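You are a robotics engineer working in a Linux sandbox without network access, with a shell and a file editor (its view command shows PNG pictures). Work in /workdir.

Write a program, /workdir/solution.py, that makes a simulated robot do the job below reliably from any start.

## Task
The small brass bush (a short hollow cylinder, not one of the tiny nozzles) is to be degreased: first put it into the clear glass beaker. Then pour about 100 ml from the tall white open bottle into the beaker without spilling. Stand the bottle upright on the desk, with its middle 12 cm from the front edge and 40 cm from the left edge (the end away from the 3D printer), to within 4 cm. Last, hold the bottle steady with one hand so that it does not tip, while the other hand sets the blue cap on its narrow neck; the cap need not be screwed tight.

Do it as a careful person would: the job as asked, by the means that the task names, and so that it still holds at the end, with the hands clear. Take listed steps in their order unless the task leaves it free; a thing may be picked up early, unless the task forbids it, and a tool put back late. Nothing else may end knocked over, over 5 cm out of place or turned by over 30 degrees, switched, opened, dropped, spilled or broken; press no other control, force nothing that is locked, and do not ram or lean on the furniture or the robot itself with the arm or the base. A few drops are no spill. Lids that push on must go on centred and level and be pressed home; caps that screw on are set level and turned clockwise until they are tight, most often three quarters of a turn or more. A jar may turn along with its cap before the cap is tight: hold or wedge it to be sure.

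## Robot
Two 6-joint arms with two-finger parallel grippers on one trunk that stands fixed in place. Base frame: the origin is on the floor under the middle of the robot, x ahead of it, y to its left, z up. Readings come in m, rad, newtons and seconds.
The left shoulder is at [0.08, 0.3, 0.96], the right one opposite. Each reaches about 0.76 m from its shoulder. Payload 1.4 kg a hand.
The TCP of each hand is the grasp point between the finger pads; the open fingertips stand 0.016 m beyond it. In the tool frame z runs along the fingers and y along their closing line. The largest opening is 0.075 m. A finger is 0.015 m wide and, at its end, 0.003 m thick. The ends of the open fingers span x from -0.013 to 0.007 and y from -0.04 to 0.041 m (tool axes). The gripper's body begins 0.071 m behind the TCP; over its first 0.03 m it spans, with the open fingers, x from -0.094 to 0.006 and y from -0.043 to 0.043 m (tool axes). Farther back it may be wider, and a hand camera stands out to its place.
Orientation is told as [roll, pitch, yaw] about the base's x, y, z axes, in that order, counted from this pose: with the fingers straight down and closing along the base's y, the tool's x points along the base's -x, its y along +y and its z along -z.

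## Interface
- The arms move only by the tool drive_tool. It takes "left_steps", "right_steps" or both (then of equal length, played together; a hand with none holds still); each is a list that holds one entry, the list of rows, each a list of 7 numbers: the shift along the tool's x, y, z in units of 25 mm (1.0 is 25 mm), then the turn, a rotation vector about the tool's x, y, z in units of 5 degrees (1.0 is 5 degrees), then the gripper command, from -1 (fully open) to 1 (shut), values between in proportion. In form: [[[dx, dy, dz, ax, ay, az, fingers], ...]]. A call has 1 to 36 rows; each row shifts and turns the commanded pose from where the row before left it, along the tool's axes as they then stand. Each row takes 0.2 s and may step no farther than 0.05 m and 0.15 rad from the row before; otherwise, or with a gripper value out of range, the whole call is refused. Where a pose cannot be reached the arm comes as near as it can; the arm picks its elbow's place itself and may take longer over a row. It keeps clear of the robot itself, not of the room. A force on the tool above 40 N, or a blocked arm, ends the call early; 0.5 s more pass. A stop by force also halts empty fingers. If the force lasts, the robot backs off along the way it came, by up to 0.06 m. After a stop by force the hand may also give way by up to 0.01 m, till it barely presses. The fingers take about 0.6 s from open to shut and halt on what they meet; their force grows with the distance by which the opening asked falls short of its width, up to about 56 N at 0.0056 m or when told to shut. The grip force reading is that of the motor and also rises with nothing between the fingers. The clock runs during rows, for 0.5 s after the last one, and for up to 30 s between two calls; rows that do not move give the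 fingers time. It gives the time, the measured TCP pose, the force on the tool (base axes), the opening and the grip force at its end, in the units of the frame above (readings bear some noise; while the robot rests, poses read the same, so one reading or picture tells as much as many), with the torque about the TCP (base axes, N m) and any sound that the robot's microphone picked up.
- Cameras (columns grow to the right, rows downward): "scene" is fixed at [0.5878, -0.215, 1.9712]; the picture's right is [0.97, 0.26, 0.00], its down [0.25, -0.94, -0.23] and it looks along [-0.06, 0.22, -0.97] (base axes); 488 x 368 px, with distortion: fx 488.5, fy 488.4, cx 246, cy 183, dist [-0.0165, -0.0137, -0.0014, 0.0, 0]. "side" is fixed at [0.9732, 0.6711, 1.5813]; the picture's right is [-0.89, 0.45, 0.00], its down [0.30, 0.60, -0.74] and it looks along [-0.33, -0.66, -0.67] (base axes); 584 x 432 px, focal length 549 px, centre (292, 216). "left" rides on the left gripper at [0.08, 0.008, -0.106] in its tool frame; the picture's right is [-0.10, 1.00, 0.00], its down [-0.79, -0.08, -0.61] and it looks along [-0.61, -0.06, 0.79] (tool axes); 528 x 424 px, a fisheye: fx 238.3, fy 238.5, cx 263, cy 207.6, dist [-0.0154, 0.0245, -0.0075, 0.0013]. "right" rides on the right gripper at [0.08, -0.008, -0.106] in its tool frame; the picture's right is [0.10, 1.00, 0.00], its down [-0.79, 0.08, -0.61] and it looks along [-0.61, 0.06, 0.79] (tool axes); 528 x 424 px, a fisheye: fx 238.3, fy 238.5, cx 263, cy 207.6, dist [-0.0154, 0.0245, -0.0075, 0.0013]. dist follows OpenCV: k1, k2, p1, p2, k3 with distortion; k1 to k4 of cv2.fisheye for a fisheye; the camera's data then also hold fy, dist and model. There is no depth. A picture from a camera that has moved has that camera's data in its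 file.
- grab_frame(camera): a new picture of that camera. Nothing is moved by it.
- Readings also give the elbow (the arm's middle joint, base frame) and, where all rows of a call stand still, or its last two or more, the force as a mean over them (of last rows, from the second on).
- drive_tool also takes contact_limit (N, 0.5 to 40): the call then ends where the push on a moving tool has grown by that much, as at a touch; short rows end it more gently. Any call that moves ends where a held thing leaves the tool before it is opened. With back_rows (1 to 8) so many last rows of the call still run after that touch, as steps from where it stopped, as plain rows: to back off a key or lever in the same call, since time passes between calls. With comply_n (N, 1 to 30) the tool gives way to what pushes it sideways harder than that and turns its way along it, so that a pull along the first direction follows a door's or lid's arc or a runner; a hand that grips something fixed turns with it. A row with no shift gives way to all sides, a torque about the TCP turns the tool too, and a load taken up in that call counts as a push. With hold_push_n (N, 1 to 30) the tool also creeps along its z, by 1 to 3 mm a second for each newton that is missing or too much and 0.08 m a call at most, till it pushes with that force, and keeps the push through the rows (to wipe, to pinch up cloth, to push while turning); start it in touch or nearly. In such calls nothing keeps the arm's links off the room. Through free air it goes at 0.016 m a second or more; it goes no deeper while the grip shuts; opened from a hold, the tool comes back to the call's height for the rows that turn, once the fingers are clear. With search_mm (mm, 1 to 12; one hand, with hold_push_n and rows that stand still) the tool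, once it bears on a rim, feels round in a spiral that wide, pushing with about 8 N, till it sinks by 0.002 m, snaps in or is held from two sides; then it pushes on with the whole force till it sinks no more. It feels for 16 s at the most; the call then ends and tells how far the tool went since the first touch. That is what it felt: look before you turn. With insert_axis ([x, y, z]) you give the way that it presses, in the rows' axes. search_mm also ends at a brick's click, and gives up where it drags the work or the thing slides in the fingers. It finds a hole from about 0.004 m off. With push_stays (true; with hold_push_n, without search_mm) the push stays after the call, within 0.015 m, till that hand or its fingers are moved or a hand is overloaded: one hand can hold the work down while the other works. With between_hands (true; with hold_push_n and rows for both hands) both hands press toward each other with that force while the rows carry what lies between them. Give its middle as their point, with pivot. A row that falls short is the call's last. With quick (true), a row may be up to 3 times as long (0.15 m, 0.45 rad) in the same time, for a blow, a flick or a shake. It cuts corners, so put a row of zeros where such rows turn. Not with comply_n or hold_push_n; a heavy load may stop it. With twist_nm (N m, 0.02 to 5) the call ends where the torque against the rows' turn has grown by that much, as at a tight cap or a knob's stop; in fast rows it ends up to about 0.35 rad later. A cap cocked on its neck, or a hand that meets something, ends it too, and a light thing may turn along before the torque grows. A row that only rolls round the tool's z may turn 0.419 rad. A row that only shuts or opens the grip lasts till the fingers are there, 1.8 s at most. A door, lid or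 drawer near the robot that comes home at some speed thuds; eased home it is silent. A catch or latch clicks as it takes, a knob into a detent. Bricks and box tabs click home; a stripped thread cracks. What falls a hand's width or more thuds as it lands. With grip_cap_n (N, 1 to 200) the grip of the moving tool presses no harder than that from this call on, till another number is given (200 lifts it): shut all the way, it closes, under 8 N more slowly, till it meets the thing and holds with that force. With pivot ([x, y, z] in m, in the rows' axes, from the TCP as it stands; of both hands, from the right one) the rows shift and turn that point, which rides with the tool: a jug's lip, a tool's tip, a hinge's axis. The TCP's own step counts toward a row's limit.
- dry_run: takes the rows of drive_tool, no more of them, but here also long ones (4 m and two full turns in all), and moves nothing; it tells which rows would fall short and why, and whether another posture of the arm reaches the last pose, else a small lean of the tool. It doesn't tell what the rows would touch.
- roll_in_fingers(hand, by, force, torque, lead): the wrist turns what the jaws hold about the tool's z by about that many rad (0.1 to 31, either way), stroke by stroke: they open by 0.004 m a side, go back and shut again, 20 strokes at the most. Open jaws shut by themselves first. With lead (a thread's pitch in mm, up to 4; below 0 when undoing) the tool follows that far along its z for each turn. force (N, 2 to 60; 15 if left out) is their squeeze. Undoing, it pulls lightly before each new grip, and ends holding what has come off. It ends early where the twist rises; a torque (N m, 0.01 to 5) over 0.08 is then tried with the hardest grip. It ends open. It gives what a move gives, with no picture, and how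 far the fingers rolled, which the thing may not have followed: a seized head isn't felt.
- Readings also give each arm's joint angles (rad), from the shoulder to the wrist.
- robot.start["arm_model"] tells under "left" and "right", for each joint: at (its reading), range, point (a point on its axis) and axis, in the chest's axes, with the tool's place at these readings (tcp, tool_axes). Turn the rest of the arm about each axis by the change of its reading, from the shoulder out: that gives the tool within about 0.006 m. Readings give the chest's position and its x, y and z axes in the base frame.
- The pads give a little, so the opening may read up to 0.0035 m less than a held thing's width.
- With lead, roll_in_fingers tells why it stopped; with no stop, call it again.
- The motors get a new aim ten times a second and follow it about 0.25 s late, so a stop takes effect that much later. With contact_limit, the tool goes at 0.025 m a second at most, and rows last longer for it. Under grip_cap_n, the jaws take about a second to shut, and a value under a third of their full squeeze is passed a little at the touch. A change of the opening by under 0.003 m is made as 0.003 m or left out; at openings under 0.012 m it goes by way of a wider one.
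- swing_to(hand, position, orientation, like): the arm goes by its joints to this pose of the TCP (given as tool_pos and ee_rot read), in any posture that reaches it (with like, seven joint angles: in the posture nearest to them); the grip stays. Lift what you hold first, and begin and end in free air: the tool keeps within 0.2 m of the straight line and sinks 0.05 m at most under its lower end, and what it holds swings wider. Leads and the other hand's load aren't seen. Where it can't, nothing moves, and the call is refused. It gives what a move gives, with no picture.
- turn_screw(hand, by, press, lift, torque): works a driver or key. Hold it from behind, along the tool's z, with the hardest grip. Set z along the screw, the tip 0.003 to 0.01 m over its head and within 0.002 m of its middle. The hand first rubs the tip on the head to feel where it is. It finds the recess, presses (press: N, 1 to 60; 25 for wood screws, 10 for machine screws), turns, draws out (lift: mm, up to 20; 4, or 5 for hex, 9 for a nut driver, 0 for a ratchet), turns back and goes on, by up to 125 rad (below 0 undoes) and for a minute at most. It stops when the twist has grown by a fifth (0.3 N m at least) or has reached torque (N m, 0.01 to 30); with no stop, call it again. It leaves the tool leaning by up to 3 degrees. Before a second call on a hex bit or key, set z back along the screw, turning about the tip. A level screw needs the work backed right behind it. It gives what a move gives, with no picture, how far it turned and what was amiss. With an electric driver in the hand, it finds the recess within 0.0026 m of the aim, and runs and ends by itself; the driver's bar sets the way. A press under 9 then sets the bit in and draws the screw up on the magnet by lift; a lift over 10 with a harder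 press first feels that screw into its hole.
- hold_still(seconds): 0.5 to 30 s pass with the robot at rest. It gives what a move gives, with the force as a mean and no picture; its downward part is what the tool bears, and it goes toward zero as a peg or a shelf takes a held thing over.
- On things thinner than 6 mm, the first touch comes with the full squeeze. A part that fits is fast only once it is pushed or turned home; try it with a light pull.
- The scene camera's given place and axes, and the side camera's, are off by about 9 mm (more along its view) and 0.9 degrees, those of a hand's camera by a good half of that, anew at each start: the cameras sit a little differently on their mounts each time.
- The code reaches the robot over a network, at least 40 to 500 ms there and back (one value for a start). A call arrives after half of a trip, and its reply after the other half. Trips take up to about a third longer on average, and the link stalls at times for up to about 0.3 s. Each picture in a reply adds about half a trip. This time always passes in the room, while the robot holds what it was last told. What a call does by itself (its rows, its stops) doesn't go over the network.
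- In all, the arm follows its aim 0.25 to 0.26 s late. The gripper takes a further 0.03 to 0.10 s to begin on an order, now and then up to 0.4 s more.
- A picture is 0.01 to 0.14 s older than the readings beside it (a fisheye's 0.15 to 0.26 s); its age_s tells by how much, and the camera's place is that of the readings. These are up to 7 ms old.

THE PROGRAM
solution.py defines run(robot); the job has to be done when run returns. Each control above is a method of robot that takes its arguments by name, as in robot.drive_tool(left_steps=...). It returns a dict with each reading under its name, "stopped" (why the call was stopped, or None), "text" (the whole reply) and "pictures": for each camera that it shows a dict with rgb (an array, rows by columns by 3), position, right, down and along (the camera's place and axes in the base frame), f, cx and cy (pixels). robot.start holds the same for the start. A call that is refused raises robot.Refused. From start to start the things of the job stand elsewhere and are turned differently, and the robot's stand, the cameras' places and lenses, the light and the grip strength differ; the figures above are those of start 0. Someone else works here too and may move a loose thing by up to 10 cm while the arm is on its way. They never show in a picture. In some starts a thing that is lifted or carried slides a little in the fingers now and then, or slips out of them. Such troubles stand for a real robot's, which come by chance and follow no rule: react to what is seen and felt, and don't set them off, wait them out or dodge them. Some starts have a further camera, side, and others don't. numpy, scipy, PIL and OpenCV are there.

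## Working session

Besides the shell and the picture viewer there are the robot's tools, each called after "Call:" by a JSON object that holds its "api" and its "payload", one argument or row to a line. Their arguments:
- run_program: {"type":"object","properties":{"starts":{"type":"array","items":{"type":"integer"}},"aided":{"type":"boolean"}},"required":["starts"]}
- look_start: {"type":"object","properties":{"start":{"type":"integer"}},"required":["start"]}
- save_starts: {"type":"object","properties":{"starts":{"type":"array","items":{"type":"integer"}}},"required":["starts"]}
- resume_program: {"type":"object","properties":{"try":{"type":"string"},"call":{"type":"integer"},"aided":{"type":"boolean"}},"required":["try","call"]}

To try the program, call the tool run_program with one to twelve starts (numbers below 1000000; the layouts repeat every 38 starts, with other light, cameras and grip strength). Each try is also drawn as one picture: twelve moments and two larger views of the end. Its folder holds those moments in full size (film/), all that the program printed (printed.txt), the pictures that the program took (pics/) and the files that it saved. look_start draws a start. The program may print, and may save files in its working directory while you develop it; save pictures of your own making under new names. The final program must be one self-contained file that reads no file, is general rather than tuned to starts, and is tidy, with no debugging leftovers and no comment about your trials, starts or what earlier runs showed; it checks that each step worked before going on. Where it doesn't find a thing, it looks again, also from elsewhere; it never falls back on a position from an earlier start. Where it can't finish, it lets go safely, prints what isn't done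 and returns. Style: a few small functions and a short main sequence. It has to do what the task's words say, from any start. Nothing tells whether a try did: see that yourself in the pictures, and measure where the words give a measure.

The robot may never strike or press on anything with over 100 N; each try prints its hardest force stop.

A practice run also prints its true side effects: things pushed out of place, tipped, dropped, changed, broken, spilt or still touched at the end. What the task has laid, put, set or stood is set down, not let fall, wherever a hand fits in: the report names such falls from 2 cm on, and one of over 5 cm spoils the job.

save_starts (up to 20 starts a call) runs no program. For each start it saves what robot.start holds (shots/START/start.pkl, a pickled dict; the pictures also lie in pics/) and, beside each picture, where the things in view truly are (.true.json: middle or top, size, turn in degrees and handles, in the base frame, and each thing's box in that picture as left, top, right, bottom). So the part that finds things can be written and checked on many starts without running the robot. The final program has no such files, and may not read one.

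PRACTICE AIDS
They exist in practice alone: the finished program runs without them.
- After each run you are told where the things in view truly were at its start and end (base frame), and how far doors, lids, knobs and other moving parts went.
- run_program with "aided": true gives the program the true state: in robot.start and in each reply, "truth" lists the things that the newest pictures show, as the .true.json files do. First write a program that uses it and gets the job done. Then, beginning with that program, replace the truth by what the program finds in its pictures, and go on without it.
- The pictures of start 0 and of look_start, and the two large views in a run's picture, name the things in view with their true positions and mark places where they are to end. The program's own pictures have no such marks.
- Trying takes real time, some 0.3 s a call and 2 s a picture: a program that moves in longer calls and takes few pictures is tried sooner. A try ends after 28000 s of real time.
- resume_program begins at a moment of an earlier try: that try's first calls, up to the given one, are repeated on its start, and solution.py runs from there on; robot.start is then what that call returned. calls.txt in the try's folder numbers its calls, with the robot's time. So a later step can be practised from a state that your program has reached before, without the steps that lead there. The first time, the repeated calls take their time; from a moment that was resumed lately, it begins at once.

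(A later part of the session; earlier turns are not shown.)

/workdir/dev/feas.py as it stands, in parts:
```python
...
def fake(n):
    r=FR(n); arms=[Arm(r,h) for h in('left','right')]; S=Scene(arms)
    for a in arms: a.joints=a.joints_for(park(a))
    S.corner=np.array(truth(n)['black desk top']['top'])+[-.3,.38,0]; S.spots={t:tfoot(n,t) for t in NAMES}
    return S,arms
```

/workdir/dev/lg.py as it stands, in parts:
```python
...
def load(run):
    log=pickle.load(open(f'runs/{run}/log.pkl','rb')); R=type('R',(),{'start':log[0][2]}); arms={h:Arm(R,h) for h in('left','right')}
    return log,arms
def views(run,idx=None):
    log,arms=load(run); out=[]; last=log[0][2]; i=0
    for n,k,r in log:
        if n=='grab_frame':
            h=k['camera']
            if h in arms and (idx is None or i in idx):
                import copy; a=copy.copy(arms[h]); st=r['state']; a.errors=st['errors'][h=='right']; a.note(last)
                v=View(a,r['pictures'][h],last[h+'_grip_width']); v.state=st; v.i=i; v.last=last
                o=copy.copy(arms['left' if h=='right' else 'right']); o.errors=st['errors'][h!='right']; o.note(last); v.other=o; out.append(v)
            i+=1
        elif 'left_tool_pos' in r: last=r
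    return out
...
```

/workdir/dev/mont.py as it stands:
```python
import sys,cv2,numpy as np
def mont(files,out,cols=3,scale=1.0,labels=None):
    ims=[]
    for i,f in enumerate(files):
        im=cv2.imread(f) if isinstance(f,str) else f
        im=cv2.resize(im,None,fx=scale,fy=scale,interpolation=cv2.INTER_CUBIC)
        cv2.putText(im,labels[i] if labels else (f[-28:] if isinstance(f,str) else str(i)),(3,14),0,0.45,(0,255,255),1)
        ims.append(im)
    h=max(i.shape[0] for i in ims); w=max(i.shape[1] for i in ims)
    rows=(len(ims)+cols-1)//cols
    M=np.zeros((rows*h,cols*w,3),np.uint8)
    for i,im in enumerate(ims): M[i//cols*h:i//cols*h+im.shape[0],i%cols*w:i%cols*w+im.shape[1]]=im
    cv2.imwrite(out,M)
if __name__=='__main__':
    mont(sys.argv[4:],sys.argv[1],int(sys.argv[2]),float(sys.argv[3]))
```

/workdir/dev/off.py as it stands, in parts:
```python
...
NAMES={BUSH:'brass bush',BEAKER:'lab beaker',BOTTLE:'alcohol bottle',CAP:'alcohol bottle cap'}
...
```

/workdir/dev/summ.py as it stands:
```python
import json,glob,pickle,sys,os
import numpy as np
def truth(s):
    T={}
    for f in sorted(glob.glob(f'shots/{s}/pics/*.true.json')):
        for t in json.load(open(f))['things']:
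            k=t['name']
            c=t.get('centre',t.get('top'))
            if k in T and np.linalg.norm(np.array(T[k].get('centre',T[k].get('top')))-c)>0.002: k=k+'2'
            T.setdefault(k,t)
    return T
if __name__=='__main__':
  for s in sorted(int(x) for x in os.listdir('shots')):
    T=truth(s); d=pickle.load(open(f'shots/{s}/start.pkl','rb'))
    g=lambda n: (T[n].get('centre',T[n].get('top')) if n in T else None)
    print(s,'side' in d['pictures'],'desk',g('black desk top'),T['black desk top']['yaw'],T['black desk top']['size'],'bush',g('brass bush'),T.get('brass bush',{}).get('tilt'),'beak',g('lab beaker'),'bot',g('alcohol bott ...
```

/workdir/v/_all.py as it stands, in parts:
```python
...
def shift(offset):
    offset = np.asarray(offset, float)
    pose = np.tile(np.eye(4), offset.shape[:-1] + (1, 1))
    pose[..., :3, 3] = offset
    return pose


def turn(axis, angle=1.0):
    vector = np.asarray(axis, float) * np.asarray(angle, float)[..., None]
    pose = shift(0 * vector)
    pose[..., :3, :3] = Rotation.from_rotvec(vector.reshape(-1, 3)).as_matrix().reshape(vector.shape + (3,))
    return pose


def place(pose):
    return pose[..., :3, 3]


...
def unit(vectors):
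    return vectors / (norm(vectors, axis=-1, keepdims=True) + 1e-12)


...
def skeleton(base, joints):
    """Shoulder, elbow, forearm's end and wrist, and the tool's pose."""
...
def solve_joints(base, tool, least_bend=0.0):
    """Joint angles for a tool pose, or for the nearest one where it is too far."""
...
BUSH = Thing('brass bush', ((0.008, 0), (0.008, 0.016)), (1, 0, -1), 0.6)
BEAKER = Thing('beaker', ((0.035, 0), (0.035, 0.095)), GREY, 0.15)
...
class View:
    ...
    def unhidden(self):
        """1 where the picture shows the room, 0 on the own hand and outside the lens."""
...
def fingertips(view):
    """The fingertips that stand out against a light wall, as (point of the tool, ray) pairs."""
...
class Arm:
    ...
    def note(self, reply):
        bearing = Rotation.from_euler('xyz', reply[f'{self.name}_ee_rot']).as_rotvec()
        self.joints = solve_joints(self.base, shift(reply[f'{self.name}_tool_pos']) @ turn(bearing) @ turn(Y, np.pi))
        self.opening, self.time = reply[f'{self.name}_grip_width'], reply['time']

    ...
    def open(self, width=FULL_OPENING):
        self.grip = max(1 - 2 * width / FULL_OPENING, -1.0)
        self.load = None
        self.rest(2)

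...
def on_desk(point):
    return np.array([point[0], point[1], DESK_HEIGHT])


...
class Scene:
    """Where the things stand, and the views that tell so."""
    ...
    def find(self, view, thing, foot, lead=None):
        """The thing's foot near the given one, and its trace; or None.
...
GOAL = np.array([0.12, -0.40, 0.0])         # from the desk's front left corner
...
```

```bash
cd /workdir; python3 dev/lg.py 016_start9 calls 36 145
```

```text
36 r t55.1 n17 d [207.0 -399.9 -93.4] p [274.4 -328.5 1027.1] q [ -7 -13 104  76  -1  -7] f [2 2 2] w75.0 
37 l t73.4 n2 d [  0.0  -0.0   0.0] p [270.5 326.2 1035.1] q [  7 -14 103  78   1   6] f [2 1 1] w30.0 
38 l t78.3 n21 d [-343.0 -108.8 421.4] p [713.7  78.6 811.9] q [-18  78  30  22  10  33] f [-2  3  0] w30.0 
39 l t79.1 n1 d [ -5.8  -2.7   5.5] p [719.8  69.4 814.3] q [-19  79  29  20  10  33] f [3 0 1] w30.0 
40 l t79.9 n1 d [  3.5  -2.1  -1.0] p [716.0  70.3 805.3] q [-19  79  31  19  10  33] f [ 3 -1  0] w30.0 
41 l t80.8 n1 d [ -4.4   3.1  -3.6] p [715.9  71.0 804.7] q [-19  79  30  20  10  33] f [-4  1  0] w30.0 
42 l t81.6 n1 d [ -0.0  -0.0  -0.0] p [715.8  70.6 805.1] q [-19  79  30  20  10  33] f [ 4 -2 -2] w30.0 
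44 l t84.7 n7 d [ -7.4   4.5  -2.6] p [718.1  66.6 819.4] q [-19  85  17  29  10  33] f [ 3 -1 -2] w30.0 
45 l t85.9 n1 d [ -6.8   5.2  -1.4] p [730.4  62.2 854.9] q [-19  81  21  23  10  33] f [ 8 -2 -1] w30.0 
46 l t86.8 n1 d [ 24.2 -13.2   8.1] p [717.5  68.4 816.9] q [-19  83  21  27  10  33] f [-6  2  2] w30.0 
47 l t87.8 n1 d [ -9.9   5.2  -2.2] p [720.6  66.9 822.8] q [-19  82  22  25  10  33] f [-7  2  2] w30.0 
48 l t88.7 n1 d [ -3.9   2.0  -1.5] p [723.6  66.9 826.7] q [-19  83  20  25  10  33] f [ 8 -3 -2] w30.0 
49 l t89.6 n1 d [  0.0  -0.0  -0.0] p [722.6  65.9 825.2] q [-19  83  21  25  10  33] f [ 3 -1 -2] w30.0 
51 l t90.7 n1 d [ -1.2   0.4  -1.8] p [722.8  65.4 830.4] q [-19  80  25  22  10  33] f [-1  1 -2] w30.0 
52 l t92.5 n2 d [  0.0   0.0   0.0] p [722.6  65.9 830.8] q [-19  81  25  23  10  33] f [ 6 -2 -3] w40.0 
53 l t94.4 n6 d [  3.1  -1.9  -0.8] p [718.5  63.6 821.5] q [-18  83  21  24  12  14] f [ 6 -2 -2] w40.0 
54 l t95.4 n2 d [ -6.6   3.9  -3.9] p [725.2  64.1 848.7] q [-17  79  26  20  12  14] f [-11   4   0] w40.0 
55 l t96.2 n1 d [ 17.9  -2.3   6.7] p [709.3  69.2 801.0] q [-17  82  27  23  12  14] f [ 0  0 -2] w40.0 
56 l t97.9 n5 d [-29.1   6.3  -6.6] p [722.6  66.6 821.7] q [-17  84  20  23  12  14] f [ 7 -2 -3] w40.0 
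57 l t99.5 n5 d [ -2.5  -1.1  -3.0] p [727.5  64.8 845.9] q [-17  80  24  21  12  14] f [-7  2  0] w40.0 
58 l t100.4 n1 d [  0.0   0.0   0.0] p [728.0  64.5 847.7] q [-17  80  25  20  12  14] f [-5  2  0] w40.0 
60 l t102.7 n5 d [ 18.7  -3.2   0.2] p [724.1  67.7 856.3] q [-17  74  34  16  12  14] f [-16   4   1] w40.0 
61 l t103.8 n2 d [ 22.5  -4.0   9.8] p [709.1  72.6 803.0] q [-17  79  33  19  12  14] f [-9  1  0] w40.0 
62 l t104.6 n1 d [-28.2   4.3  -9.0] p [719.2  68.8 823.5] q [-17  81  25  22  12  14] f [-6  2 -1] w40.0 
63 l t106.3 n5 d [ -6.2   0.5  -4.5] p [726.0  66.3 858.0] q [-17  74  34  14  12  14] f [-16   5   1] w40.0 
64 l t107.4 n2 d [ 25.5  -4.3   7.8] p [719.1  66.6 831.9] q [-17  79  29  20  12  14] f [11 -3  0] w40.0 
65 l t108.2 n1 d [  0.0   0.0  -0.0] p [717.5  68.5 826.1] q [-17  79  29  20  12  14] f [ 1 -1  1] w40.0 
67 l t109.5 n1 d [  7.7   0.0   7.8] p [719.0  67.8 817.2] q [-17  79  30  19  12  14] f [ 9 -3  0] w40.0 
68 l t110.5 n2 d [ 10.2  -0.5  10.8] p [720.9  66.7 804.0] q [-17  82  28  18  12  14] f [ 1 -1  1] w40.0 
69 l t111.3 n1 d [  9.1   0.0   8.7] p [719.5  67.1 778.3] q [-17  85  26  17  12  14] f [10 -3 -2] w40.0 
70 l t112.2 n1 d [-12.1   2.3  -5.4] p [723.7  65.8 795.1] q [-17  82  32  12  12  14] f [-12   4   2] w40.0 
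71 l t113.3 n2 d [  3.6  -0.4   0.3] p [718.9  67.6 782.6] q [-17  84  27  17  12  14] f [-4  2  0] w40.0 
72 l t114.1 n1 d [ -9.2   1.9  -2.2] p [723.5  66.1 791.3] q [-17  84  26  17  12  14] f [12 -3 -3] w40.0 
73 l t115.0 n1 d [  0.0   0.0   0.0] p [723.4  66.2 790.8] q [-17  84  26  16  12  14] f [ 8 -3 -2] w40.0 
75 l t117.0 n5 d [  7.5  -0.2   6.4] p [726.5  65.8 788.6] q [-17  86  23  17  12  14] f [ 7 -2  0] w40.0 
76 l t118.8 n6 d [ 15.0  -1.8   9.0] p [724.8  66.0 773.0] q [-17  89  22  17  12  14] f [ 0 -1 -1] w40.0 
77 l t119.7 n1 d [  1.9   0.1   0.8] p [724.1  66.6 772.3] q [-17  87  25  14  12  14] f [-11   2   2] w40.0 
78 l t120.5 n1 d [  1.4  -0.3  -0.0] p [723.5  66.7 767.4] q [-17  90  20  18  12  14] f [ 4 -1  0] w40.0 
79 l t121.4 n1 d [ -3.7   0.9  -0.7] p [728.1  66.7 780.8] q [-17  87  24  14  12  14] f [-11   1   4] w40.0 
80 l t122.5 n1 d [  9.8  -3.3   2.1] p [720.4  68.4 760.9] q [-17  89  22  17  12  14] f [ 4 -1 -2] w40.0 
81 l t126.3 n5 d [  0.0  -0.0   0.0] p [724.4  67.5 771.6] q [-17  87  24  15  12  14] f [-8  2  2] w0.0 
82 l t127.5 n2 d [  0.0  -0.0   0.0] p [723.3  67.5 764.8] q [-17  91  19  18  12  14] f [ 5 -2 -1] w40.0 
83 l t129.8 n8 d [-50.2   4.3 -34.6] p [723.1  67.3 815.5] q [-17  85  18  25  12  14] f [ 4 -1 -2] w40.0 
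84 l t135.1 n11 d [-13.4   1.0 -18.9] p [717.1  74.3 863.5] q [-13  69  48   1  32  21] f [-15   2   2] w40.0 
85 l t136.9 n6 d [ 49.4  16.7 -18.7] p [693.8 119.5 801.4] q [-13  72  43  21  16  17] f [-3  1 -2] w40.0 
86 l t137.9 n2 d [-38.3 -32.5  -1.5] p [694.0  76.6 825.6] q [-17  68  50  12  11  14] f [ 1  0 -3] w40.0 
87 l t138.8 n1 d [ -3.7  -0.0  -4.8] p [696.0  77.2 838.1] q [-17  66  51  11  11  14] f [ 9 -2 -2] w40.0 
88 l t139.6 n1 d [  7.0  -2.7   1.1] p [693.8  77.0 835.3] q [-17  66  52  11  11  14] f [ 7 -1 -1] w40.0 
89 l t140.5 n1 d [  3.7  -1.1   1.1] p [693.0  77.2 834.6] q [-17  66  52  11  11  14] f [ 8 -2 -1] w40.0 
90 l t141.3 n1 d [  0.0   0.0   0.0] p [692.9  77.2 834.4] q [-17  66  52  11  11  14] f [ 6 -2  0] w40.0 
92 l t143.4 n2 d [  0.5  -3.1   8.4] p [698.9  70.9 844.1] q [-18  67  48  13  11  14] f [-6  2  1] w40.0 
93 l t144.2 n1 d [ 13.5  -2.1   7.7] p [696.1  70.1 824.9] q [-18  70  46  14  11  14] f [4 0 1] w40.0 
94 l t145.1 n1 d [ -2.5   1.4  -2.1] p [696.3  70.6 824.5] q [-18  70  45  15  11  14] f [-4  1  0] w40.0 
95 l t145.9 n1 d [ -2.8   1.0  -2.2] p [695.8  71.2 822.0] q [-18  70  47  13  11  14] f [-6  0 -1] w40.0 
96 l t146.9 n1 d [ -5.3   1.0  -3.4] p [694.8  72.9 821.3] q [-18  69  47  13  11  14] f [11 -4 -3] w40.0 
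97 l t147.8 n1 d [ -0.0   0.0   0.0] p [694.4  71.7 821.1] q [-18  70  47  14  11  14] f [ 3 -1 -2] w40.0 
99 l t149.2 n2 d [  5.7   0.8  10.9] p [700.9  73.0 829.5] q [-18  70  45  14  11  14] f [-8  2  1] w40.0 
100 l t150.9 n5 d [ 18.7  -0.6  20.5] p [707.9  71.0 802.9] q [-18  77  37  15  11  14] f [ 1 -1  1] w40.0 
101 l t151.9 n2 d [  8.2  -0.3   8.8] p [709.1  71.2 795.9] q [-18  78  37  14  11  14] f [-1  0  1] w40.0 
102 l t152.8 n1 d [  3.3  -0.7   3.5] p [709.6  70.6 786.5] q [-18  81  33  16  11  14] f [1 0 2] w40.0 
103 l t153.6 n1 d [ -3.2   0.0  -3.1] p [705.1  70.3 778.7] q [-18  80  37  13  11  14] f [ 6 -2 -2] w40.0 
104 l t154.5 n1 d [-11.7   3.5  -4.8] p [710.4  68.6 794.2] q [-18  79  35  15  11  14] f [-6  3  1] w40.0 
105 l t155.4 n1 d [  3.9   0.7   0.2] p [708.8  70.8 791.0] q [-18  79  36  14  11  14] f [-1  1  0] w40.0 
106 l t156.2 n1 d [  0.0  -0.0  -0.0] p [708.7  70.8 790.9] q [-18  79  36  14  11  14] f [-2  0  0] w40.0 
108 l t160.2 n15 d [  4.7   1.9  12.9] p [714.7  69.5 778.8] q [-18  87  22  20  11  14] f [ 6 -2 -2] w40.0 
109 l t161.1 n1 d [  8.7  -0.4   6.8] p [715.5  69.1 772.2] q [-18  88  23  19  11  14] f [ 3 -1  0] w40.0 
110 l t161.9 n1 d [  4.2  -0.1   1.7] p [713.6  70.7 766.6] q [-18  87  26  17  11  14] f [-10   4   2] w40.0 
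111 l t162.8 n1 d [ -1.2  -0.2  -0.6] p [711.0  71.6 758.7] q [-18  90  20  21  11  14] f [ 6 -2 -4] w40.0 
112 l t163.7 n1 d [ -9.5   1.5  -2.0] p [715.0  70.2 765.9] q [-18  89  22  19  11  14] f [-2  1 -1] w40.0 
113 l t164.5 n1 d [ -1.4  -0.2  -1.2] p [715.2  70.4 766.0] q [-18  89  22  19  11  14] f [-1  0 -1] w40.0 
114 l t168.4 n5 d [ -0.0   0.0   0.0] p [721.8  68.0 790.0] q [-18  88  19  20  11  14] f [-4  1  2] w0.0 
115 l t169.8 n2 d [ -0.0   0.0   0.0] p [722.3  67.6 791.6] q [-18  89  16  22  11  14] f [-4  1  3] w40.0 
116 l t174.7 n21 d [-12.8  -5.3 -47.5] p [689.6  78.9 801.6] q [-17  71  49  12  11  14] f [-6  1 -3] w40.0 
117 l t176.8 n2 d [  0.0   0.0  -0.0] p [691.7  78.7 808.5] q [-17  70  48  13  11  14] f [-4  1  1] w30.9 
118 l t180.2 n5 d [-56.0  14.6 -30.8] p [704.1  82.3 869.5] q [-14  69  42  17  27  22] f [ 7 -2  0] w30.9 
119 l t182.3 n7 d [ 40.4   7.8  59.2] p [739.8  79.2 827.1] q [-19  76  43  -1   4  28] f [-4  2  2] w30.9 
120 l t184.2 n6 d [ -4.9 -18.9  -8.7] p [725.7  63.8 817.6] q [-21  80  31  14  -1  27] f [1 0 2] w30.9 
121 l t185.1 n1 d [ -5.9   2.8  -6.4] p [720.4  64.9 813.6] q [-21  79  34  13  -1  27] f [-1  1 -3] w30.9 
122 l t186.3 n1 d [-11.5   6.4  -3.6] p [725.5  63.2 829.2] q [-21  80  29  17   0  26] f [11 -4 -3] w30.9 
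123 l t187.1 n1 d [  0.0   0.0   0.0] p [724.8  62.4 829.2] q [-21  80  29  16   0  26] f [ 5 -2 -2] w30.9 
125 l t189.1 n2 d [  3.3   0.5  -0.0] p [724.2  63.7 831.0] q [-21  77  34  13   0  26] f [-6  4  0] w30.9 
126 l t189.9 n1 d [  3.3  -0.6   2.1] p [724.3  64.3 832.2] q [-21  77  35  12   0  26] f [-8  2  0] w30.9 
127 l t190.7 n1 d [  3.9  -1.5   2.9] p [727.1  63.4 836.9] q [-21  78  32  14   0  27] f [-8  3  2] w30.9 
128 l t191.6 n1 d [  9.0  -4.2   2.9] p [723.6  65.1 828.5] q [-21  77  35  13   0  27] f [-13   4   2] w30.9 
129 l t192.4 n1 d [  0.0   0.0  -0.0] p [723.6  65.0 828.5] q [-21  77  35  13   0  27] f [-6  2  2] w30.9 
131 l t193.8 n2 d [  9.9  -4.1   6.3] p [722.4  65.7 813.6] q [-21  78  35  12   0  27] f [-10   3   2] w30.9 
132 l t194.9 n2 d [  8.3  -2.8   5.7] p [723.3  66.4 808.2] q [-21  78  38   8   0  27] f [-5  1  3] w30.9 
133 l t195.8 n1 d [ 14.1  -5.8   8.2] p [720.8  69.0 783.7] q [-21  81  37   7   0  27] f [-10   4   3] w30.9 
134 l t196.6 n1 d [ -6.1   2.6  -3.2] p [720.7  69.5 782.8] q [-21  80  38   7   0  27] f [-5  2  1] w30.9 
135 l t197.4 n1 d [ -7.2   2.7  -3.3] p [721.7  68.8 785.3] q [-21  81  37   7   0  27] f [13 -7 -4] w30.9 
136 l t198.3 n1 d [ -4.6   1.7  -2.9] p [720.3  69.2 786.2] q [-21  80  39   6   0  27] f [ 1  0 -2] w30.9 
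137 l t199.1 n1 d [ -4.8   2.0  -1.1] p [725.2  68.4 797.4] q [-21  80  36   8   0  27] f [0 0 0] w30.9 
138 l t199.9 n1 d [  0.0   0.0   0.0] p [724.9  67.4 797.6] q [-21  80  36   8   0  27] f [ 5 -2 -2] w30.9 
140 l t201.1 n1 d [ 10.1  -6.2   6.5] p [725.4  67.8 796.0] q [-21  80  38   6   0  27] f [-15   6   2] w30.9 
141 l t202.2 n2 d [ 18.9 -12.3  12.1] p [724.3  66.5 774.6] q [-21  83  34   7   0  27] f [-1  0  2] w30.9 
142 l t203.0 n1 d [  3.7  -2.9   0.5] p [721.7  65.4 769.8] q [-21  83  36   6   0  27] f [-6  2  2] w30.9 
143 l t205.8 n5 d [  0.0   0.0   0.0] p [721.7  65.0 770.4] q [-21  83  36   6   0  26] f [-2  1  1] w15.0 
144 l t207.7 n6 d [-39.4  21.2 -32.9] p [714.8  67.9 800.5] q [-21  77  40  10   0  26] f [-4  2 -1] w15.0 
145 l t212.5 n6 d [-10.7  81.2 -97.6] p [693.5 135.4 902.0] q [-18  65  36  35 -10  20] f [ 1  0 -1] w15.0 
```

View /workdir/runs/016_start9/film.png

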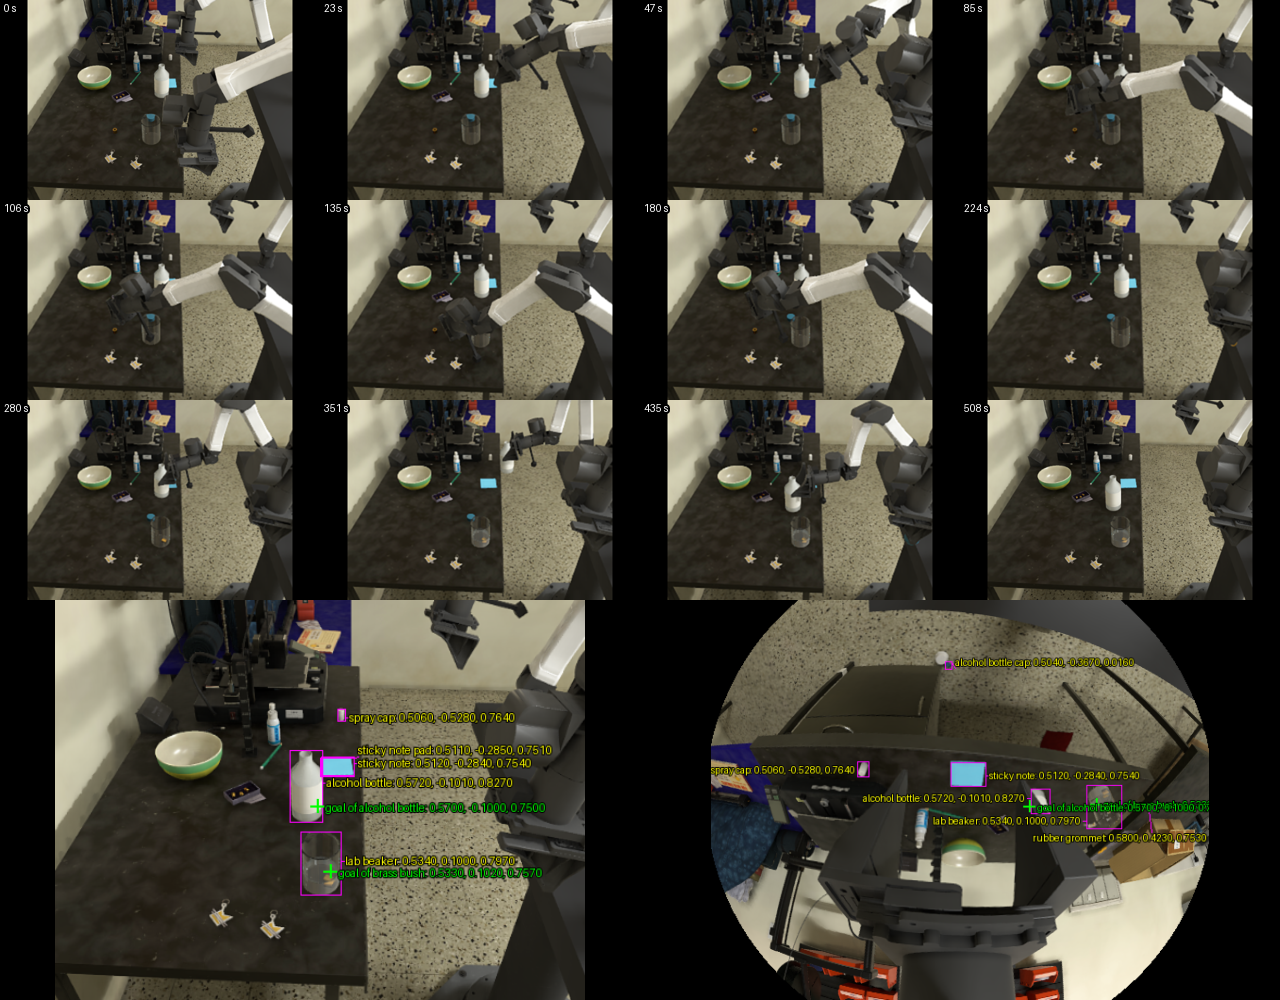

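```bash
cd /workdir; cat > dev/t5.py <<'E'
from lg import *
log,arms=load(sys.argv[1]); a0,a1=int(sys.argv[2]),int(sys.argv[3])
cmd={h:skeleton(arms[h].base,arms[h].joints)[1] for h in arms}
for i,(n,k,r) in enumerate(log):
    if n!='drive_tool': continue
    h='left' if 'left_steps' in k else 'right'; a=arms[h]; a.note(r); rows=np.array(k[h+'_steps'][0])
    for row in rows: cmd[h]=cmd[h]@shift(row[:3]*.025)@turn(row[3:6]*radians(5))
    meas=skeleton(a.base,a.joints)[1]
    ex=[l for l in r['text'].split('\n') if not l.startswith(('left_','right_','time','chest')) and 'joints allow' not in l]
    if a0<=i<=a1: print(i,h[0],'n%d'%len(rows),'cmd z %.0f meas z %.0f'%(place(cmd[h])[2]*1e3,place(meas)[2]*1e3),'qc',np.degrees(solve_joints(a.base,cmd[h])[1:4]).round(1),'dq',np.degrees(a.joints-solve_joints(a.base,cmd[h]))[:4].round(1),str(ex)[:150] if ex else '')
    if r['stopped'] or norm(place(cmd[h]-meas))>.045: cmd[h]=meas
E
python3 dev/t5.py 016_start9 36 120
```

```text
36 r n17 cmd z 1027 meas z 1027 qc [-13.1 104.4  77.0] dq [  0.6   0.1  -0.1  -0.8] 
37 l n2 cmd z 1035 meas z 1035 qc [-14.0 103.3  78.0] dq [ -0.9   0.1  -0.2  -0.1] 
38 l n21 cmd z 811 meas z 812 qc [ 77.6  31.7  19.9] dq [  0.3   0.2  -1.4   2.4] 
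39 l n1 cmd z 811 meas z 814 qc [ 78.6  30.7  18.5] dq [  0.4   0.2  -1.3   1.2] 
40 l n1 cmd z 808 meas z 805 qc [ 78.5  30.7  19.6] dq [  0.4   0.3   0.0  -0.1] 
41 l n1 cmd z 815 meas z 805 qc [ 78.5  29.3  20.9] dq [  0.4   0.4   1.2  -1.2] 
42 l n1 cmd z 815 meas z 805 qc [ 78.5  29.3  20.9] dq [  0.4   0.4   1.0  -1.1] 
44 l n7 cmd z 823 meas z 806 qc [ 81.3  21.8  25.5] dq [  0.3   3.4  -4.4   3.1] 
45 l n1 cmd z 831 meas z 841 qc [ 80.3  23.3  23.4] dq [  0.1   0.5  -2.2   0.1] 
46 l n1 cmd z 804 meas z 804 qc [ 82.8  21.9  25.9] dq [  0.2   0.4  -1.0   0.8] 
47 l n1 cmd z 814 meas z 809 qc [ 82.3  21.8  24.6] dq [  0.2   0.2   0.1   0.5] 
48 l n1 cmd z 818 meas z 813 qc [ 82.0  21.8  24.4] dq [  0.2   1.1  -1.4   0.8] 
49 l n1 cmd z 818 meas z 812 qc [ 82.0  21.8  24.4] dq [  0.1   0.8  -0.5   0.4] 
51 l n1 cmd z 820 meas z 818 qc [ 81.7  21.8  24.9] dq [  0.0  -1.4   3.6  -2.7] 
52 l n2 cmd z 820 meas z 819 qc [ 81.7  21.8  24.9] dq [  0.1  -1.1   2.9  -2.0] 
53 l n6 cmd z 818 meas z 809 qc [ 81.0  23.8  22.5] dq [ -0.2   2.2  -3.1   1.8] 
54 l n2 cmd z 826 meas z 835 qc [ 78.8  27.2  20.1] dq [ -0.1  -0.3  -0.8  -0.1] 
55 l n1 cmd z 807 meas z 789 qc [ 81.0  25.6  21.7] dq [ -0.1   0.6   1.3   0.9] 
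56 l n5 cmd z 835 meas z 809 qc [ 81.1  21.8  21.5] dq [ -0.0   2.7  -1.5   1.8] 
57 l n5 cmd z 838 meas z 832 qc [ 78.4  26.5  19.2] dq [  0.1   1.6  -2.2   1.3] 
58 l n1 cmd z 838 meas z 834 qc [ 78.4  26.5  19.2] dq [  0.0   1.2  -1.5   0.7] 
60 l n5 cmd z 823 meas z 842 qc [ 76.2  32.9  17.4] dq [  0.0  -1.8   0.8  -1.6] 
61 l n2 cmd z 799 meas z 790 qc [ 79.6  29.7  20.0] dq [  0.0  -0.8   2.9  -1.1] 
62 l n1 cmd z 826 meas z 811 qc [ 78.4  28.0  19.3] dq [  0.0   2.6  -3.1   2.8] 
63 l n5 cmd z 834 meas z 844 qc [ 75.3  33.5  15.7] dq [ -0.0  -1.0   0.8  -1.4] 
64 l n2 cmd z 808 meas z 819 qc [ 78.6  30.2  19.7] dq [ -0.2   0.0  -1.6   0.2] 
65 l n1 cmd z 808 meas z 813 qc [ 78.6  30.2  19.7] dq [ -0.0   0.2  -1.1   0.3] 
67 l n1 cmd z 798 meas z 806 qc [ 79.9  30.1  18.0] dq [  0.0  -0.6  -0.4   0.5] 
68 l n2 cmd z 783 meas z 793 qc [ 82.3  28.9  16.4] dq [  0.0  -0.4  -1.2   1.3] 
69 l n1 cmd z 771 meas z 767 qc [ 83.9  28.7  14.4] dq [  0.0   1.5  -3.1   2.5] 
70 l n1 cmd z 784 meas z 783 qc [ 82.0  30.5  13.2] dq [ -0.0  -0.4   1.1  -1.0] 
71 l n2 cmd z 780 meas z 771 qc [ 83.9  26.6  16.7] dq [ -0.1   0.4   0.5   0.2] 
72 l n1 cmd z 789 meas z 780 qc [ 83.0  27.3  15.5] dq [ -0.1   1.4  -1.4   1.1] 
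73 l n1 cmd z 789 meas z 779 qc [ 83.0  27.3  15.5] dq [ -0.1   1.3  -1.2   0.9] 
75 l n5 cmd z 780 meas z 777 qc [ 85.2  24.9  15.6] dq [ -0.1   0.9  -1.5   1.0] 
76 l n6 cmd z 762 meas z 762 qc [ 88.5  21.8  16.2] dq [ -0.1   0.0  -0.2   0.4] 
77 l n1 cmd z 760 meas z 761 qc [ 88.7  21.8  16.1] dq [ -0.1  -1.7   3.2  -1.6] 
78 l n1 cmd z 759 meas z 756 qc [ 88.7  21.8  16.3] dq [ -0.1   1.0  -1.9   1.4] 
79 l n1 cmd z 762 meas z 769 qc [ 88.5  21.8  16.0] dq [ -0.1  -1.7   2.5  -1.6] 
80 l n1 cmd z 753 meas z 750 qc [ 89.1  21.8  16.7] dq [ -0.0  -0.0   0.3   0.3] 
81 l n5 cmd z 753 meas z 760 qc [ 89.1  21.8  16.7] dq [  0.0  -1.7   2.5  -1.7] 
82 l n2 cmd z 753 meas z 754 qc [ 89.1  21.8  16.7] dq [ -0.0   1.4  -3.0   1.5] 
83 l n8 cmd z 814 meas z 804 qc [ 82.4  22.1  22.4] dq [  0.1   2.7  -4.1   2.3] 
84 l n11 cmd z 835 meas z 852 qc [ 71.6  46.0   2.9] dq [ -0.1  -2.1   1.9  -2.0] 
85 l n6 cmd z 804 meas z 791 qc [ 72.6  39.8  22.2] dq [  0.3  -0.5   3.0  -0.8] 
86 l n2 cmd z 832 meas z 814 qc [ 66.9  48.9  11.5] dq [  0.3   1.1   0.8   0.2] 
87 l n1 cmd z 838 meas z 826 qc [ 65.3  50.9  10.5] dq [  0.3   1.1  -0.3   0.6] 
88 l n1 cmd z 832 meas z 823 qc [ 65.2  52.2  10.1] dq [  0.2   0.9  -0.5   0.5] 
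89 l n1 cmd z 828 meas z 823 qc [ 65.4  52.4  10.2] dq [  0.2   0.6  -0.5   0.5] 
90 l n1 cmd z 828 meas z 822 qc [ 65.4  52.4  10.2] dq [  0.2   0.7  -0.5   0.5] 
92 l n2 cmd z 822 meas z 832 qc [ 68.5  47.0  13.2] dq [  0.3  -1.1   0.5  -0.3] 
93 l n1 cmd z 807 meas z 813 qc [ 70.5  45.6  14.2] dq [  0.2  -0.6   0.0   0.1] 
94 l n1 cmd z 810 meas z 813 qc [ 69.9  46.4  13.7] dq [  0.2   0.2  -1.2   1.0] 
95 l n1 cmd z 814 meas z 810 qc [ 69.0  47.5  12.8] dq [  0.2   0.6  -0.7   0.3] 
96 l n1 cmd z 820 meas z 810 qc [ 68.6  47.0  13.5] dq [  0.2   0.9   0.1  -0.1] 
97 l n1 cmd z 820 meas z 810 qc [ 68.6  47.0  13.5] dq [  0.1   1.0  -0.2   0.1] 
99 l n2 cmd z 809 meas z 815 qc [ 71.5  44.0  13.4] dq [  0.1  -1.0   0.5   0.6] 
100 l n5 cmd z 782 meas z 788 qc [ 76.9  39.0  13.6] dq [  0.1   0.1  -1.7   1.4] 
101 l n2 cmd z 770 meas z 781 qc [ 79.4  36.7  13.6] dq [  0.1  -1.1  -0.1   0.8] 
102 l n1 cmd z 765 meas z 772 qc [ 80.6  35.0  14.2] dq [  0.1   0.3  -2.2   1.9] 
103 l n1 cmd z 769 meas z 764 qc [ 79.3  37.0  13.2] dq [ -0.0   0.4  -0.1   0.3] 
104 l n1 cmd z 782 meas z 779 qc [ 79.1  34.9  14.7] dq [ -0.1   0.3  -0.1  -0.1] 
105 l n1 cmd z 779 meas z 776 qc [ 79.2  35.0  15.1] dq [ -0.1  -0.1   0.8  -0.6] 
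106 l n1 cmd z 779 meas z 776 qc [ 79.2  35.0  15.1] dq [ -0.1  -0.2   0.9  -0.6] 
108 l n15 cmd z 767 meas z 764 qc [ 87.0  21.8  20.5] dq [ -0.1   0.1   0.3  -0.2] 
109 l n1 cmd z 756 meas z 757 qc [ 88.3  21.8  19.2] dq [ -0.1  -0.5   0.8  -0.4] 
110 l n1 cmd z 752 meas z 752 qc [ 88.6  21.8  19.1] dq [ -0.1  -1.9   4.0  -2.1] 
111 l n1 cmd z 753 meas z 744 qc [ 88.5  21.8  19.2] dq [ -0.1   1.6  -2.0   1.7] 
112 l n1 cmd z 762 meas z 751 qc [ 87.9  21.8  18.5] dq [ -0.0   0.8  -0.0   0.4] 
113 l n1 cmd z 763 meas z 751 qc [ 87.7  21.8  18.8] dq [ -0.0   1.1  -0.2   0.1] 
114 l n5 cmd z 763 meas z 775 qc [ 87.7  21.8  18.8] dq [ -0.0   0.5  -2.9   1.5] 
115 l n2 cmd z 763 meas z 776 qc [ 87.7  21.8  18.8] dq [ -0.0   1.6  -5.6   2.8] 
116 l n21 cmd z 803 meas z 787 qc [ 69.5  48.3  12.7] dq [ -0.0   1.0   0.9  -0.7] 
117 l n2 cmd z 803 meas z 794 qc [ 69.5  48.3  12.7] dq [  0.0   0.8  -0.1   0.2] 
118 l n5 cmd z 867 meas z 855 qc [ 67.6  41.9  16.8] dq [ -0.2   0.9   0.1  -0.2] 
119 l n7 cmd z 803 meas z 811 qc [ 76.6  43.4  -1.9] dq [  0.4  -0.7  -0.2   0.8] 
120 l n6 cmd z 804 meas z 803 qc [ 79.2  32.7  13.2] dq [  0.3   1.2  -2.0   0.5] 
```

```bash
cd /workdir; cat > dev/t6.py <<'E'
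from lg import *
for run in sys.argv[1:]:
    log,arms=load(run); T={}
    N={'brass bush':'brass bush','beaker':'lab beaker','bottle':'alcohol bottle','cap':'alcohol bottle cap'}
    for n,k,r in log:
        if 'truth' in r:
            for t in r['truth']: T.setdefault(t['name'],np.array(t['centre']))
    S=[r['state'] for n,k,r in log if 'state' in r and len(r['state']['spots'])==4]
    print(run,'true bush',T['brass bush'],'r',[round(norm(T['brass bush'][:2]-a.base[:2]),3) for a in arms.values()])
    for s in (S[0],S[-1]):
        print('  est-true',{k:(1e3*(v-T[N[k]])[:2]).round().tolist() for k,v in s['spots'].items()})
    E=[r['state'] for n,k,r in log if 'state' in r][-1]['errors']
    for e in E: print('   err',np.degrees(e[:12]).round(1),(1e3*e[12:]).round())
E
python3 dev/t6.py 016_start{1,3,6,9,11,14,26}
```

```text
Traceback (most recent call last):
  File "/workdir/dev/t6.py", line 7, in <module>
    for t in r['truth']: T.setdefault(t['name'],np.array(t['centre']))
                                                         ~^^^^^^^^^^
KeyError: 'centre'
```

```bash
cd /workdir; sed -i "s/for t in r\['truth'\]: T.setdefault(t\['name'\],np.array(t\['centre'\]))/for t in r['truth']: 'centre' in t and T.setdefault(t['name'],np.array(t['centre']))/" dev/t6.py; python3 dev/t6.py 016_start{1,3,6,9,11,14,26}
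```

```text
016_start1 true bush [  0.7   0.1   0.8] r [np.float64(0.631), np.float64(0.757)]
  est-true {'bottle': [-17.0, 0.0], 'cap': [-17.0, 3.0], 'brass bush': [-14.0, 4.0], 'beaker': [-13.0, 0.0]}
  est-true {'bottle': [-17.0, -1.0], 'cap': [-17.0, 1.0], 'brass bush': [-14.0, 2.0], 'beaker': [-13.0, -1.0]}
   err [  0.2   0.5  -1.0   4.6  -0.3  -0.5  -0.1   0.5  -0.1  -0.3   0.2   0.3] [  5.0  -0.0  -2.0   0.0   2.0  -2.0]
   err [ -0.7  -0.9   0.6   5.8  -1.2  -0.7   0.4  -0.3   0.0   0.2   0.0   1.1] [ -1.0   1.0   0.0   6.0  -3.0  -4.0]
016_start3 true bush [  0.7   0.2   0.8] r [np.float64(0.674), np.float64(0.826)]
  est-true {'bottle': [2.0, -6.0], 'cap': [1.0, -4.0], 'brass bush': [3.0, -1.0], 'beaker': [4.0, -2.0]}
  est-true {'bottle': [3.0, -7.0], 'cap': [2.0, -5.0], 'brass bush': [3.0, -3.0], 'beaker': [5.0, -4.0]}
   err [  0.5   1.1  -2.2   3.9   1.8   0.9  -0.3   1.2   0.1  -0.3  -0.2   0.1] [ -5.0  -8.0   0.0  17.0   3.0  -1.0]
   err [  0.3  -0.0  -0.4  -5.3   0.1  -1.2   0.5   0.2  -0.2  -0.2   0.0  -0.1] [  1.0  -1.0 -10.0 -19.0  -6.0   6.0]
016_start6 true bush [  0.7   0.1   0.8] r [np.float64(0.686), np.float64(0.779)]
  est-true {'bottle': [-6.0, -2.0], 'cap': [-7.0, -1.0], 'brass bush': [-6.0, -1.0], 'beaker': [-5.0, -0.0]}
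  est-true {'bottle': [-5.0, -4.0], 'cap': [-6.0, -3.0], 'brass bush': [-5.0, -3.0], 'beaker': [-4.0, -2.0]}
   err [ -0.2  -0.4   1.2   0.0  -0.0   1.8   0.1  -0.9   0.9  -0.2   0.4   0.2] [ -4.0   0.0  -6.0  -1.0   1.0  -1.0]
   err [ -0.1   0.0   0.2   0.8  -0.6  -3.6   0.2   0.3   0.2  -0.1   0.1  -0.2] [ -4.0   0.0   6.0   2.0  -1.0   4.0]
016_start9 true bush [  0.7   0.1   0.8] r [np.float64(0.692), np.float64(0.746)]
  est-true {'bottle': [16.0, -5.0], 'cap': [13.0, -2.0], 'brass bush': [15.0, -2.0], 'beaker': [14.0, 0.0]}
  est-true {'bottle': [21.0, -8.0], 'cap': [19.0, -4.0], 'brass bush': [22.0, -4.0], 'beaker': [19.0, -2.0]}
   err [  0.1   1.5  -3.7  -4.2  -1.4  -7.0  -0.1   2.0  -0.6  -0.5  -0.1  -0.6] [ -4.0  -0.0  -4.0  -7.0   4.0   7.0]
   err [ -0.4   1.7  -1.4  -3.1   0.0   0.6  -0.3   0.2  -0.2  -0.8   0.2  -0.0] [ -3.0  -5.0  -5.0   0.0  -3.0   8.0]
016_start11 true bush [  0.6   0.1   0.8] r [np.float64(0.615), np.float64(0.7)]
  est-true {'bottle': [5.0, -6.0], 'cap': [5.0, -5.0], 'brass bush': [7.0, -3.0], 'beaker': [7.0, -5.0]}
  est-true {'bottle': [5.0, -7.0], 'cap': [5.0, -6.0], 'brass bush': [6.0, -5.0], 'beaker': [7.0, -5.0]}
   err [  1.0  -0.2   0.1   0.8   3.4  -2.7   0.2  -1.0   0.8  -0.8   0.3  -0.1] [ -1.0   2.0   3.0   6.0   4.0  -5.0]
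   err [  0.6  -1.9   1.5  -4.7   1.1  -0.6   0.8  -0.3   0.2   0.5   0.3   0.2] [  3.0   6.0  -6.0  -8.0  -5.0   3.0]
016_start14 true bush [  0.6   0.1   0.8] r [np.float64(0.529), np.float64(0.64)]
  est-true {'bottle': [-1.0, -2.0], 'cap': [-2.0, -1.0], 'brass bush': [-0.0, 1.0], 'beaker': [-1.0, 2.0]}
  est-true {'bottle': [-1.0, -2.0], 'cap': [-2.0, -0.0], 'brass bush': [-0.0, 1.0], 'beaker': [-1.0, 2.0]}
   err [ -0.1  -0.1  -0.3  -0.6  -1.0   0.8   0.1   0.0   0.6  -0.1   0.1   0.4] [ -3.0  -2.0  -4.0  -5.0   1.0  -0.0]
   err [ -0.0  -0.6   1.0   0.6  -0.4  -0.9   0.3   0.1   0.3   0.2  -0.3   0.3] [  2.0   2.0  -6.0   5.0  -0.0   2.0]
016_start26 true bush [  0.7   0.1   0.8] r [np.float64(0.683), np.float64(0.781)]
  est-true {'bottle': [-10.0, -2.0], 'cap': [-10.0, -0.0], 'brass bush': [-8.0, -1.0], 'beaker': [-9.0, -1.0]}
  est-true {'bottle': [-10.0, -3.0], 'cap': [-10.0, -1.0], 'brass bush': [-9.0, -2.0], 'beaker': [-9.0, -1.0]}
   err [ -0.3   0.4  -0.8  -0.3  -0.7  -2.7  -0.2   0.8  -0.0  -0.4   0.5   0.5] [ -1.0   4.0  -2.0  -8.0   3.0   3.0]
   err [  0.2  -0.4  -0.2   4.2   1.1   0.6   0.2   0.7   0.2  -0.3   0.4  -0.3] [  3.0  -4.0  10.0  11.0  -1.0  -2.0]
```

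```bash
cd /workdir; cat dev/feas.py | head -40; cat > dev/t6b.py <<'E'
from feas import *
out=[]
for n in range(38):
    s=fake(n); b=s.spots[BUSH]; k=s.spots[BEAKER]
    a=min(s.arms,key=lambda a:norm((b-a.base)[:2])); u=unit((b-a.base)[:2]); d=(k-b)[:2]
    out.append((round(float(norm((b-a.base)[:2])),3),n,a.name[0],'beaker along/across %d %d'%(1e3*d@u,1e3*(u[0]*d[1]-u[1]*d[0])),'beaker r %.2f'%min(norm((k-x.base)[:2]) for x in s.arms),'goal',(s.corner+GOAL)[:2].round(2)))
for o in sorted(out)[::-1]: print(*o)
E
python3 dev/t6b.py
```

```text
from off import *
class FR:
    def __init__(s,n): s.start=pickle.load(open(f'shots/{n}/start.pkl','rb'))
def park(arm): return shift([.27,.33*arm.side,1.03])@pointing(0,radians(12))
def fake(n):
    r=FR(n); arms=[Arm(r,h) for h in('left','right')]; S=Scene(arms)
    for a in arms: a.joints=a.joints_for(park(a))
    S.corner=np.array(truth(n)['black desk top']['top'])+[-.3,.38,0]; S.spots={t:tfoot(n,t) for t in NAMES}
    return S,armsTraceback (most recent call last):
  File "/workdir/dev/t6b.py", line 4, in <module>
    s=fake(n); b=s.spots[BUSH]; k=s.spots[BEAKER]
                 ^^^^^^^
AttributeError: 'tuple' object has no attribute 'spots'
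```

```bash
cd /workdir; sed -i 's/s=fake(n);/s=fake(n)[0];/' dev/t6b.py; python3 dev/t6b.py
```

```text
0.723 13 l beaker along/across -369 -9 beaker r 0.35 goal [  0.4  -0.1]
0.721 25 l beaker along/across -72 -116 beaker r 0.66 goal [  0.6  -0.1]
0.719 30 l beaker along/across 42 -86 beaker r 0.77 goal [  0.5  -0.1]
0.712 34 l beaker along/across -143 -156 beaker r 0.59 goal [  0.5  -0.1]
0.712 17 l beaker along/across -211 -72 beaker r 0.51 goal [  0.4   0.0]
0.71 16 r beaker along/across 48 188 beaker r 0.65 goal [  0.5  -0.1]
0.71 0 l beaker along/across -217 -75 beaker r 0.50 goal [  0.6  -0.1]
0.703 37 l beaker along/across -260 -75 beaker r 0.45 goal [  0.5  -0.1]
0.701 32 l beaker along/across -46 -179 beaker r 0.64 goal [  0.5  -0.1]
0.701 15 l beaker along/across -185 -119 beaker r 0.53 goal [  0.5  -0.1]
0.7 33 l beaker along/across -83 -112 beaker r 0.63 goal [  0.5  -0.1]
0.695 2 l beaker along/across -233 -131 beaker r 0.48 goal [  0.4  -0.1]
0.693 35 l beaker along/across -98 48 beaker r 0.60 goal [  0.4   0.0]
0.692 9 l beaker along/across -142 -24 beaker r 0.55 goal [  0.6  -0.1]
0.689 8 r beaker along/across -215 114 beaker r 0.49 goal [  0.5  -0.1]
0.686 6 l beaker along/across -16 -103 beaker r 0.68 goal [  0.6  -0.1]
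0.683 26 l beaker along/across -381 -90 beaker r 0.31 goal [  0.4  -0.1]
0.674 3 l beaker along/across -144 -108 beaker r 0.54 goal [  0.5  -0.1]
0.67 27 l beaker along/across -168 -67 beaker r 0.51 goal [  0.5  -0.1]
0.663 31 l beaker along/across -183 -79 beaker r 0.49 goal [  0.5  -0.1]
0.661 4 l beaker along/across -146 -57 beaker r 0.52 goal [  0.5  -0.1]
0.66 21 r beaker along/across -72 159 beaker r 0.56 goal [  0.5  -0.1]
0.658 7 l beaker along/across -140 -145 beaker r 0.49 goal [  0.4  -0.1]
0.656 24 l beaker along/across -64 -107 beaker r 0.56 goal [  0.5  -0.1]
0.656 18 l beaker along/across -56 -75 beaker r 0.60 goal [  0.5  -0.1]
0.656 10 l beaker along/across -86 26 beaker r 0.57 goal [  0.5  -0.1]
0.653 12 l beaker along/across -26 -141 beaker r 0.64 goal [  0.5  -0.1]
0.648 23 l beaker along/across 78 -51 beaker r 0.73 goal [  0.6  -0.1]
0.643 5 r beaker along/across -27 101 beaker r 0.60 goal [  0.5  -0.1]
0.631 1 l beaker along/across -94 -137 beaker r 0.55 goal [  0.5  -0.1]
0.623 20 r beaker along/across -90 99 beaker r 0.51 goal [  0.5  -0.1]
0.615 11 l beaker along/across -107 -228 beaker r 0.46 goal [  0.3  -0.1]
0.607 29 l beaker along/across -65 -84 beaker r 0.55 goal [  0.5  -0.1]
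0.607 28 l beaker along/across -24 -102 beaker r 0.59 goal [  0.5  -0.1]
0.583 36 l beaker along/across -59 -163 beaker r 0.51 goal [  0.3  -0.1]
0.58 19 r beaker along/across 22 112 beaker r 0.53 goal [  0.5  -0.1]
0.533 22 l beaker along/across -87 -92 beaker r 0.46 goal [  0.5  -0.1]
0.529 14 l beaker along/across 0 -80 beaker r 0.54 goal [  0.5  -0.1]
```

```bash
cd /workdir; cat dev/off.py | head -30; cat > dev/t7.py <<'E'
# gather sightings with truth -> v/sight_RUN.pkl
from lg import *
N={'brass bush':'brass bush','beaker':'lab beaker','bottle':'alcohol bottle','cap':'alcohol bottle cap'}
by={t.name:t for t in NAMES}
for run in sys.argv[1:]:
    log,arms=load(run); V=views(run); G=[r for n,k,r in log if n=='grab_frame']
    first=next(v.state for v in V if len(v.state['spots'])==4)
    out=[]; T={}; tips={'left':[],'right':[]}; last=None
    for v,g in zip(V,G):
        for t in g['truth']:
            if 'centre' in t: T[t['name']]=np.array(t['centre'])
        st=v.state if v.i>=10 and len(v.state['spots']) else first
        v.arm.errors=st['errors'][v.arm.name=='right']; v.free=v.unhidden()
        if last is not None and last.arm.name==v.arm.name and abs(last.joints-v.joints).max()<.02 and abs(last.opening-v.opening)<.01: continue
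        last=v
        if v.i<10 and v.i%5>2: tips[v.arm.name]+=fingertips(v)
        S=Scene([]); S.spots={by[k]:p for k,p in st['spots'].items()}; seen=[]
        for th,p in S.spots.items():
            if N[th.name] not in T or T[N[th.name]][2]>.84: continue
            f=S.find(v,th,p)
            if f and norm(f[0]-p)<.02: seen.append((th.name,on_desk(T[N[th.name]]),f[1]))
        out.append(dict(i=v.i,arm=v.arm.name,base=v.arm.base,mount=v.arm.mount,joints=v.joints,lines=v.lines,seen=seen,opening=v.opening))
    pickle.dump((out,tips,V[-1].state['errors']),open(f'v/sight_{run}.pkl','wb')); print(run,len(out),sum(len(o['seen']) for o in out),[len(t) for t in tips.values()])
E
(python3 dev/t7.py 016_start{1,3,6,9} & python3 dev/t7.py 016_start{11,14,26}; wait)
```

```text
# offline helpers: load program parts and logs
import sys,pickle,glob,os,time
os.chdir('/workdir'); sys.path.insert(0,'dev')
_src=''.join(open(f).read() for f in sorted(glob.glob('dev/src/*.py')))
open('v/_all.py','w').write(_src); exec(compile(_src,'v/_all.py','exec'))
DBG=lambda *a,**k:None
from mont import mont
from summ import truth
np.set_printoptions(formatter={'float':lambda x:'%5.1f'%x},linewidth=220)
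NAMES={BUSH:'brass bush',BEAKER:'lab beaker',BOTTLE:'alcohol bottle',CAP:'alcohol bottle cap'}
def tfoot(s,th): return np.r_[truth(s%38)[NAMES[th]]['centre'][:2],.75]
def gam(im,g=0.7): return (255*(np.clip(im,0,255)/255.)**g).astype(np.uint8)[...,::-1].copy()
class FakeArm:
    def __init__(s,name,st):
        s.name=name; s.base=np.array([.06,.3 if name=='left' else -.3,.96]); s.errors=np.zeros(18); s.tips=[]
        T=shift(st[name+'_tool_pos'])@turn(Rotation.from_euler('xyz',st[name+'_ee_rot']).as_rotvec())@turn(Y,np.pi)
        s.mount=inv(T)@camera_pose(st['pictures'][name])
def loadviews(run):
    log=pickle.load(open(glob.glob(f'runs/{run}/log.pkl')[0],'rb')); st=log[0][2]
    arms={h:FakeArm(h,st) for h in('left','right')}; V=[]; last=st
    for n,k,r in log:
        if n=='grab_frame': h=k['camera']; V.append(View(arms[h],r['pictures'][h],last[h+'_grip_width']))
        elif 'left_tool_pos' in r: last=r
    return list(arms.values()),V
def draw(v,items=(),mask=True,z=2):
    im=cv2.resize(gam(v.rgb),None,fx=z,fy=z,interpolation=cv2.INTER_CUBIC)
    if mask:
        c,_=cv2.findContours(np.uint8(v.free>.5),cv2.RETR_LIST,cv2.CHAIN_APPROX_SIMPLE); cv2.polylines(im,[x*z for x in c],True,(255,0,255))
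    for th,pose in items:
        for u in silhouette(v,th,pose,8)[1]: cv2.circle(im,np.round((u+.5)*z-.5).astype(int).tolist(),0,(0,0,255))
016_start11 35 53 [3, 2]
016_start14 32 60 [3, 3]
016_start26 34 55 [3, 3]
016_start1 33 54 [3, 3]
016_start3 30 55 [3, 3]
016_start6 32 60 [3, 3]
016_start9 43 77 [3, 3]
```

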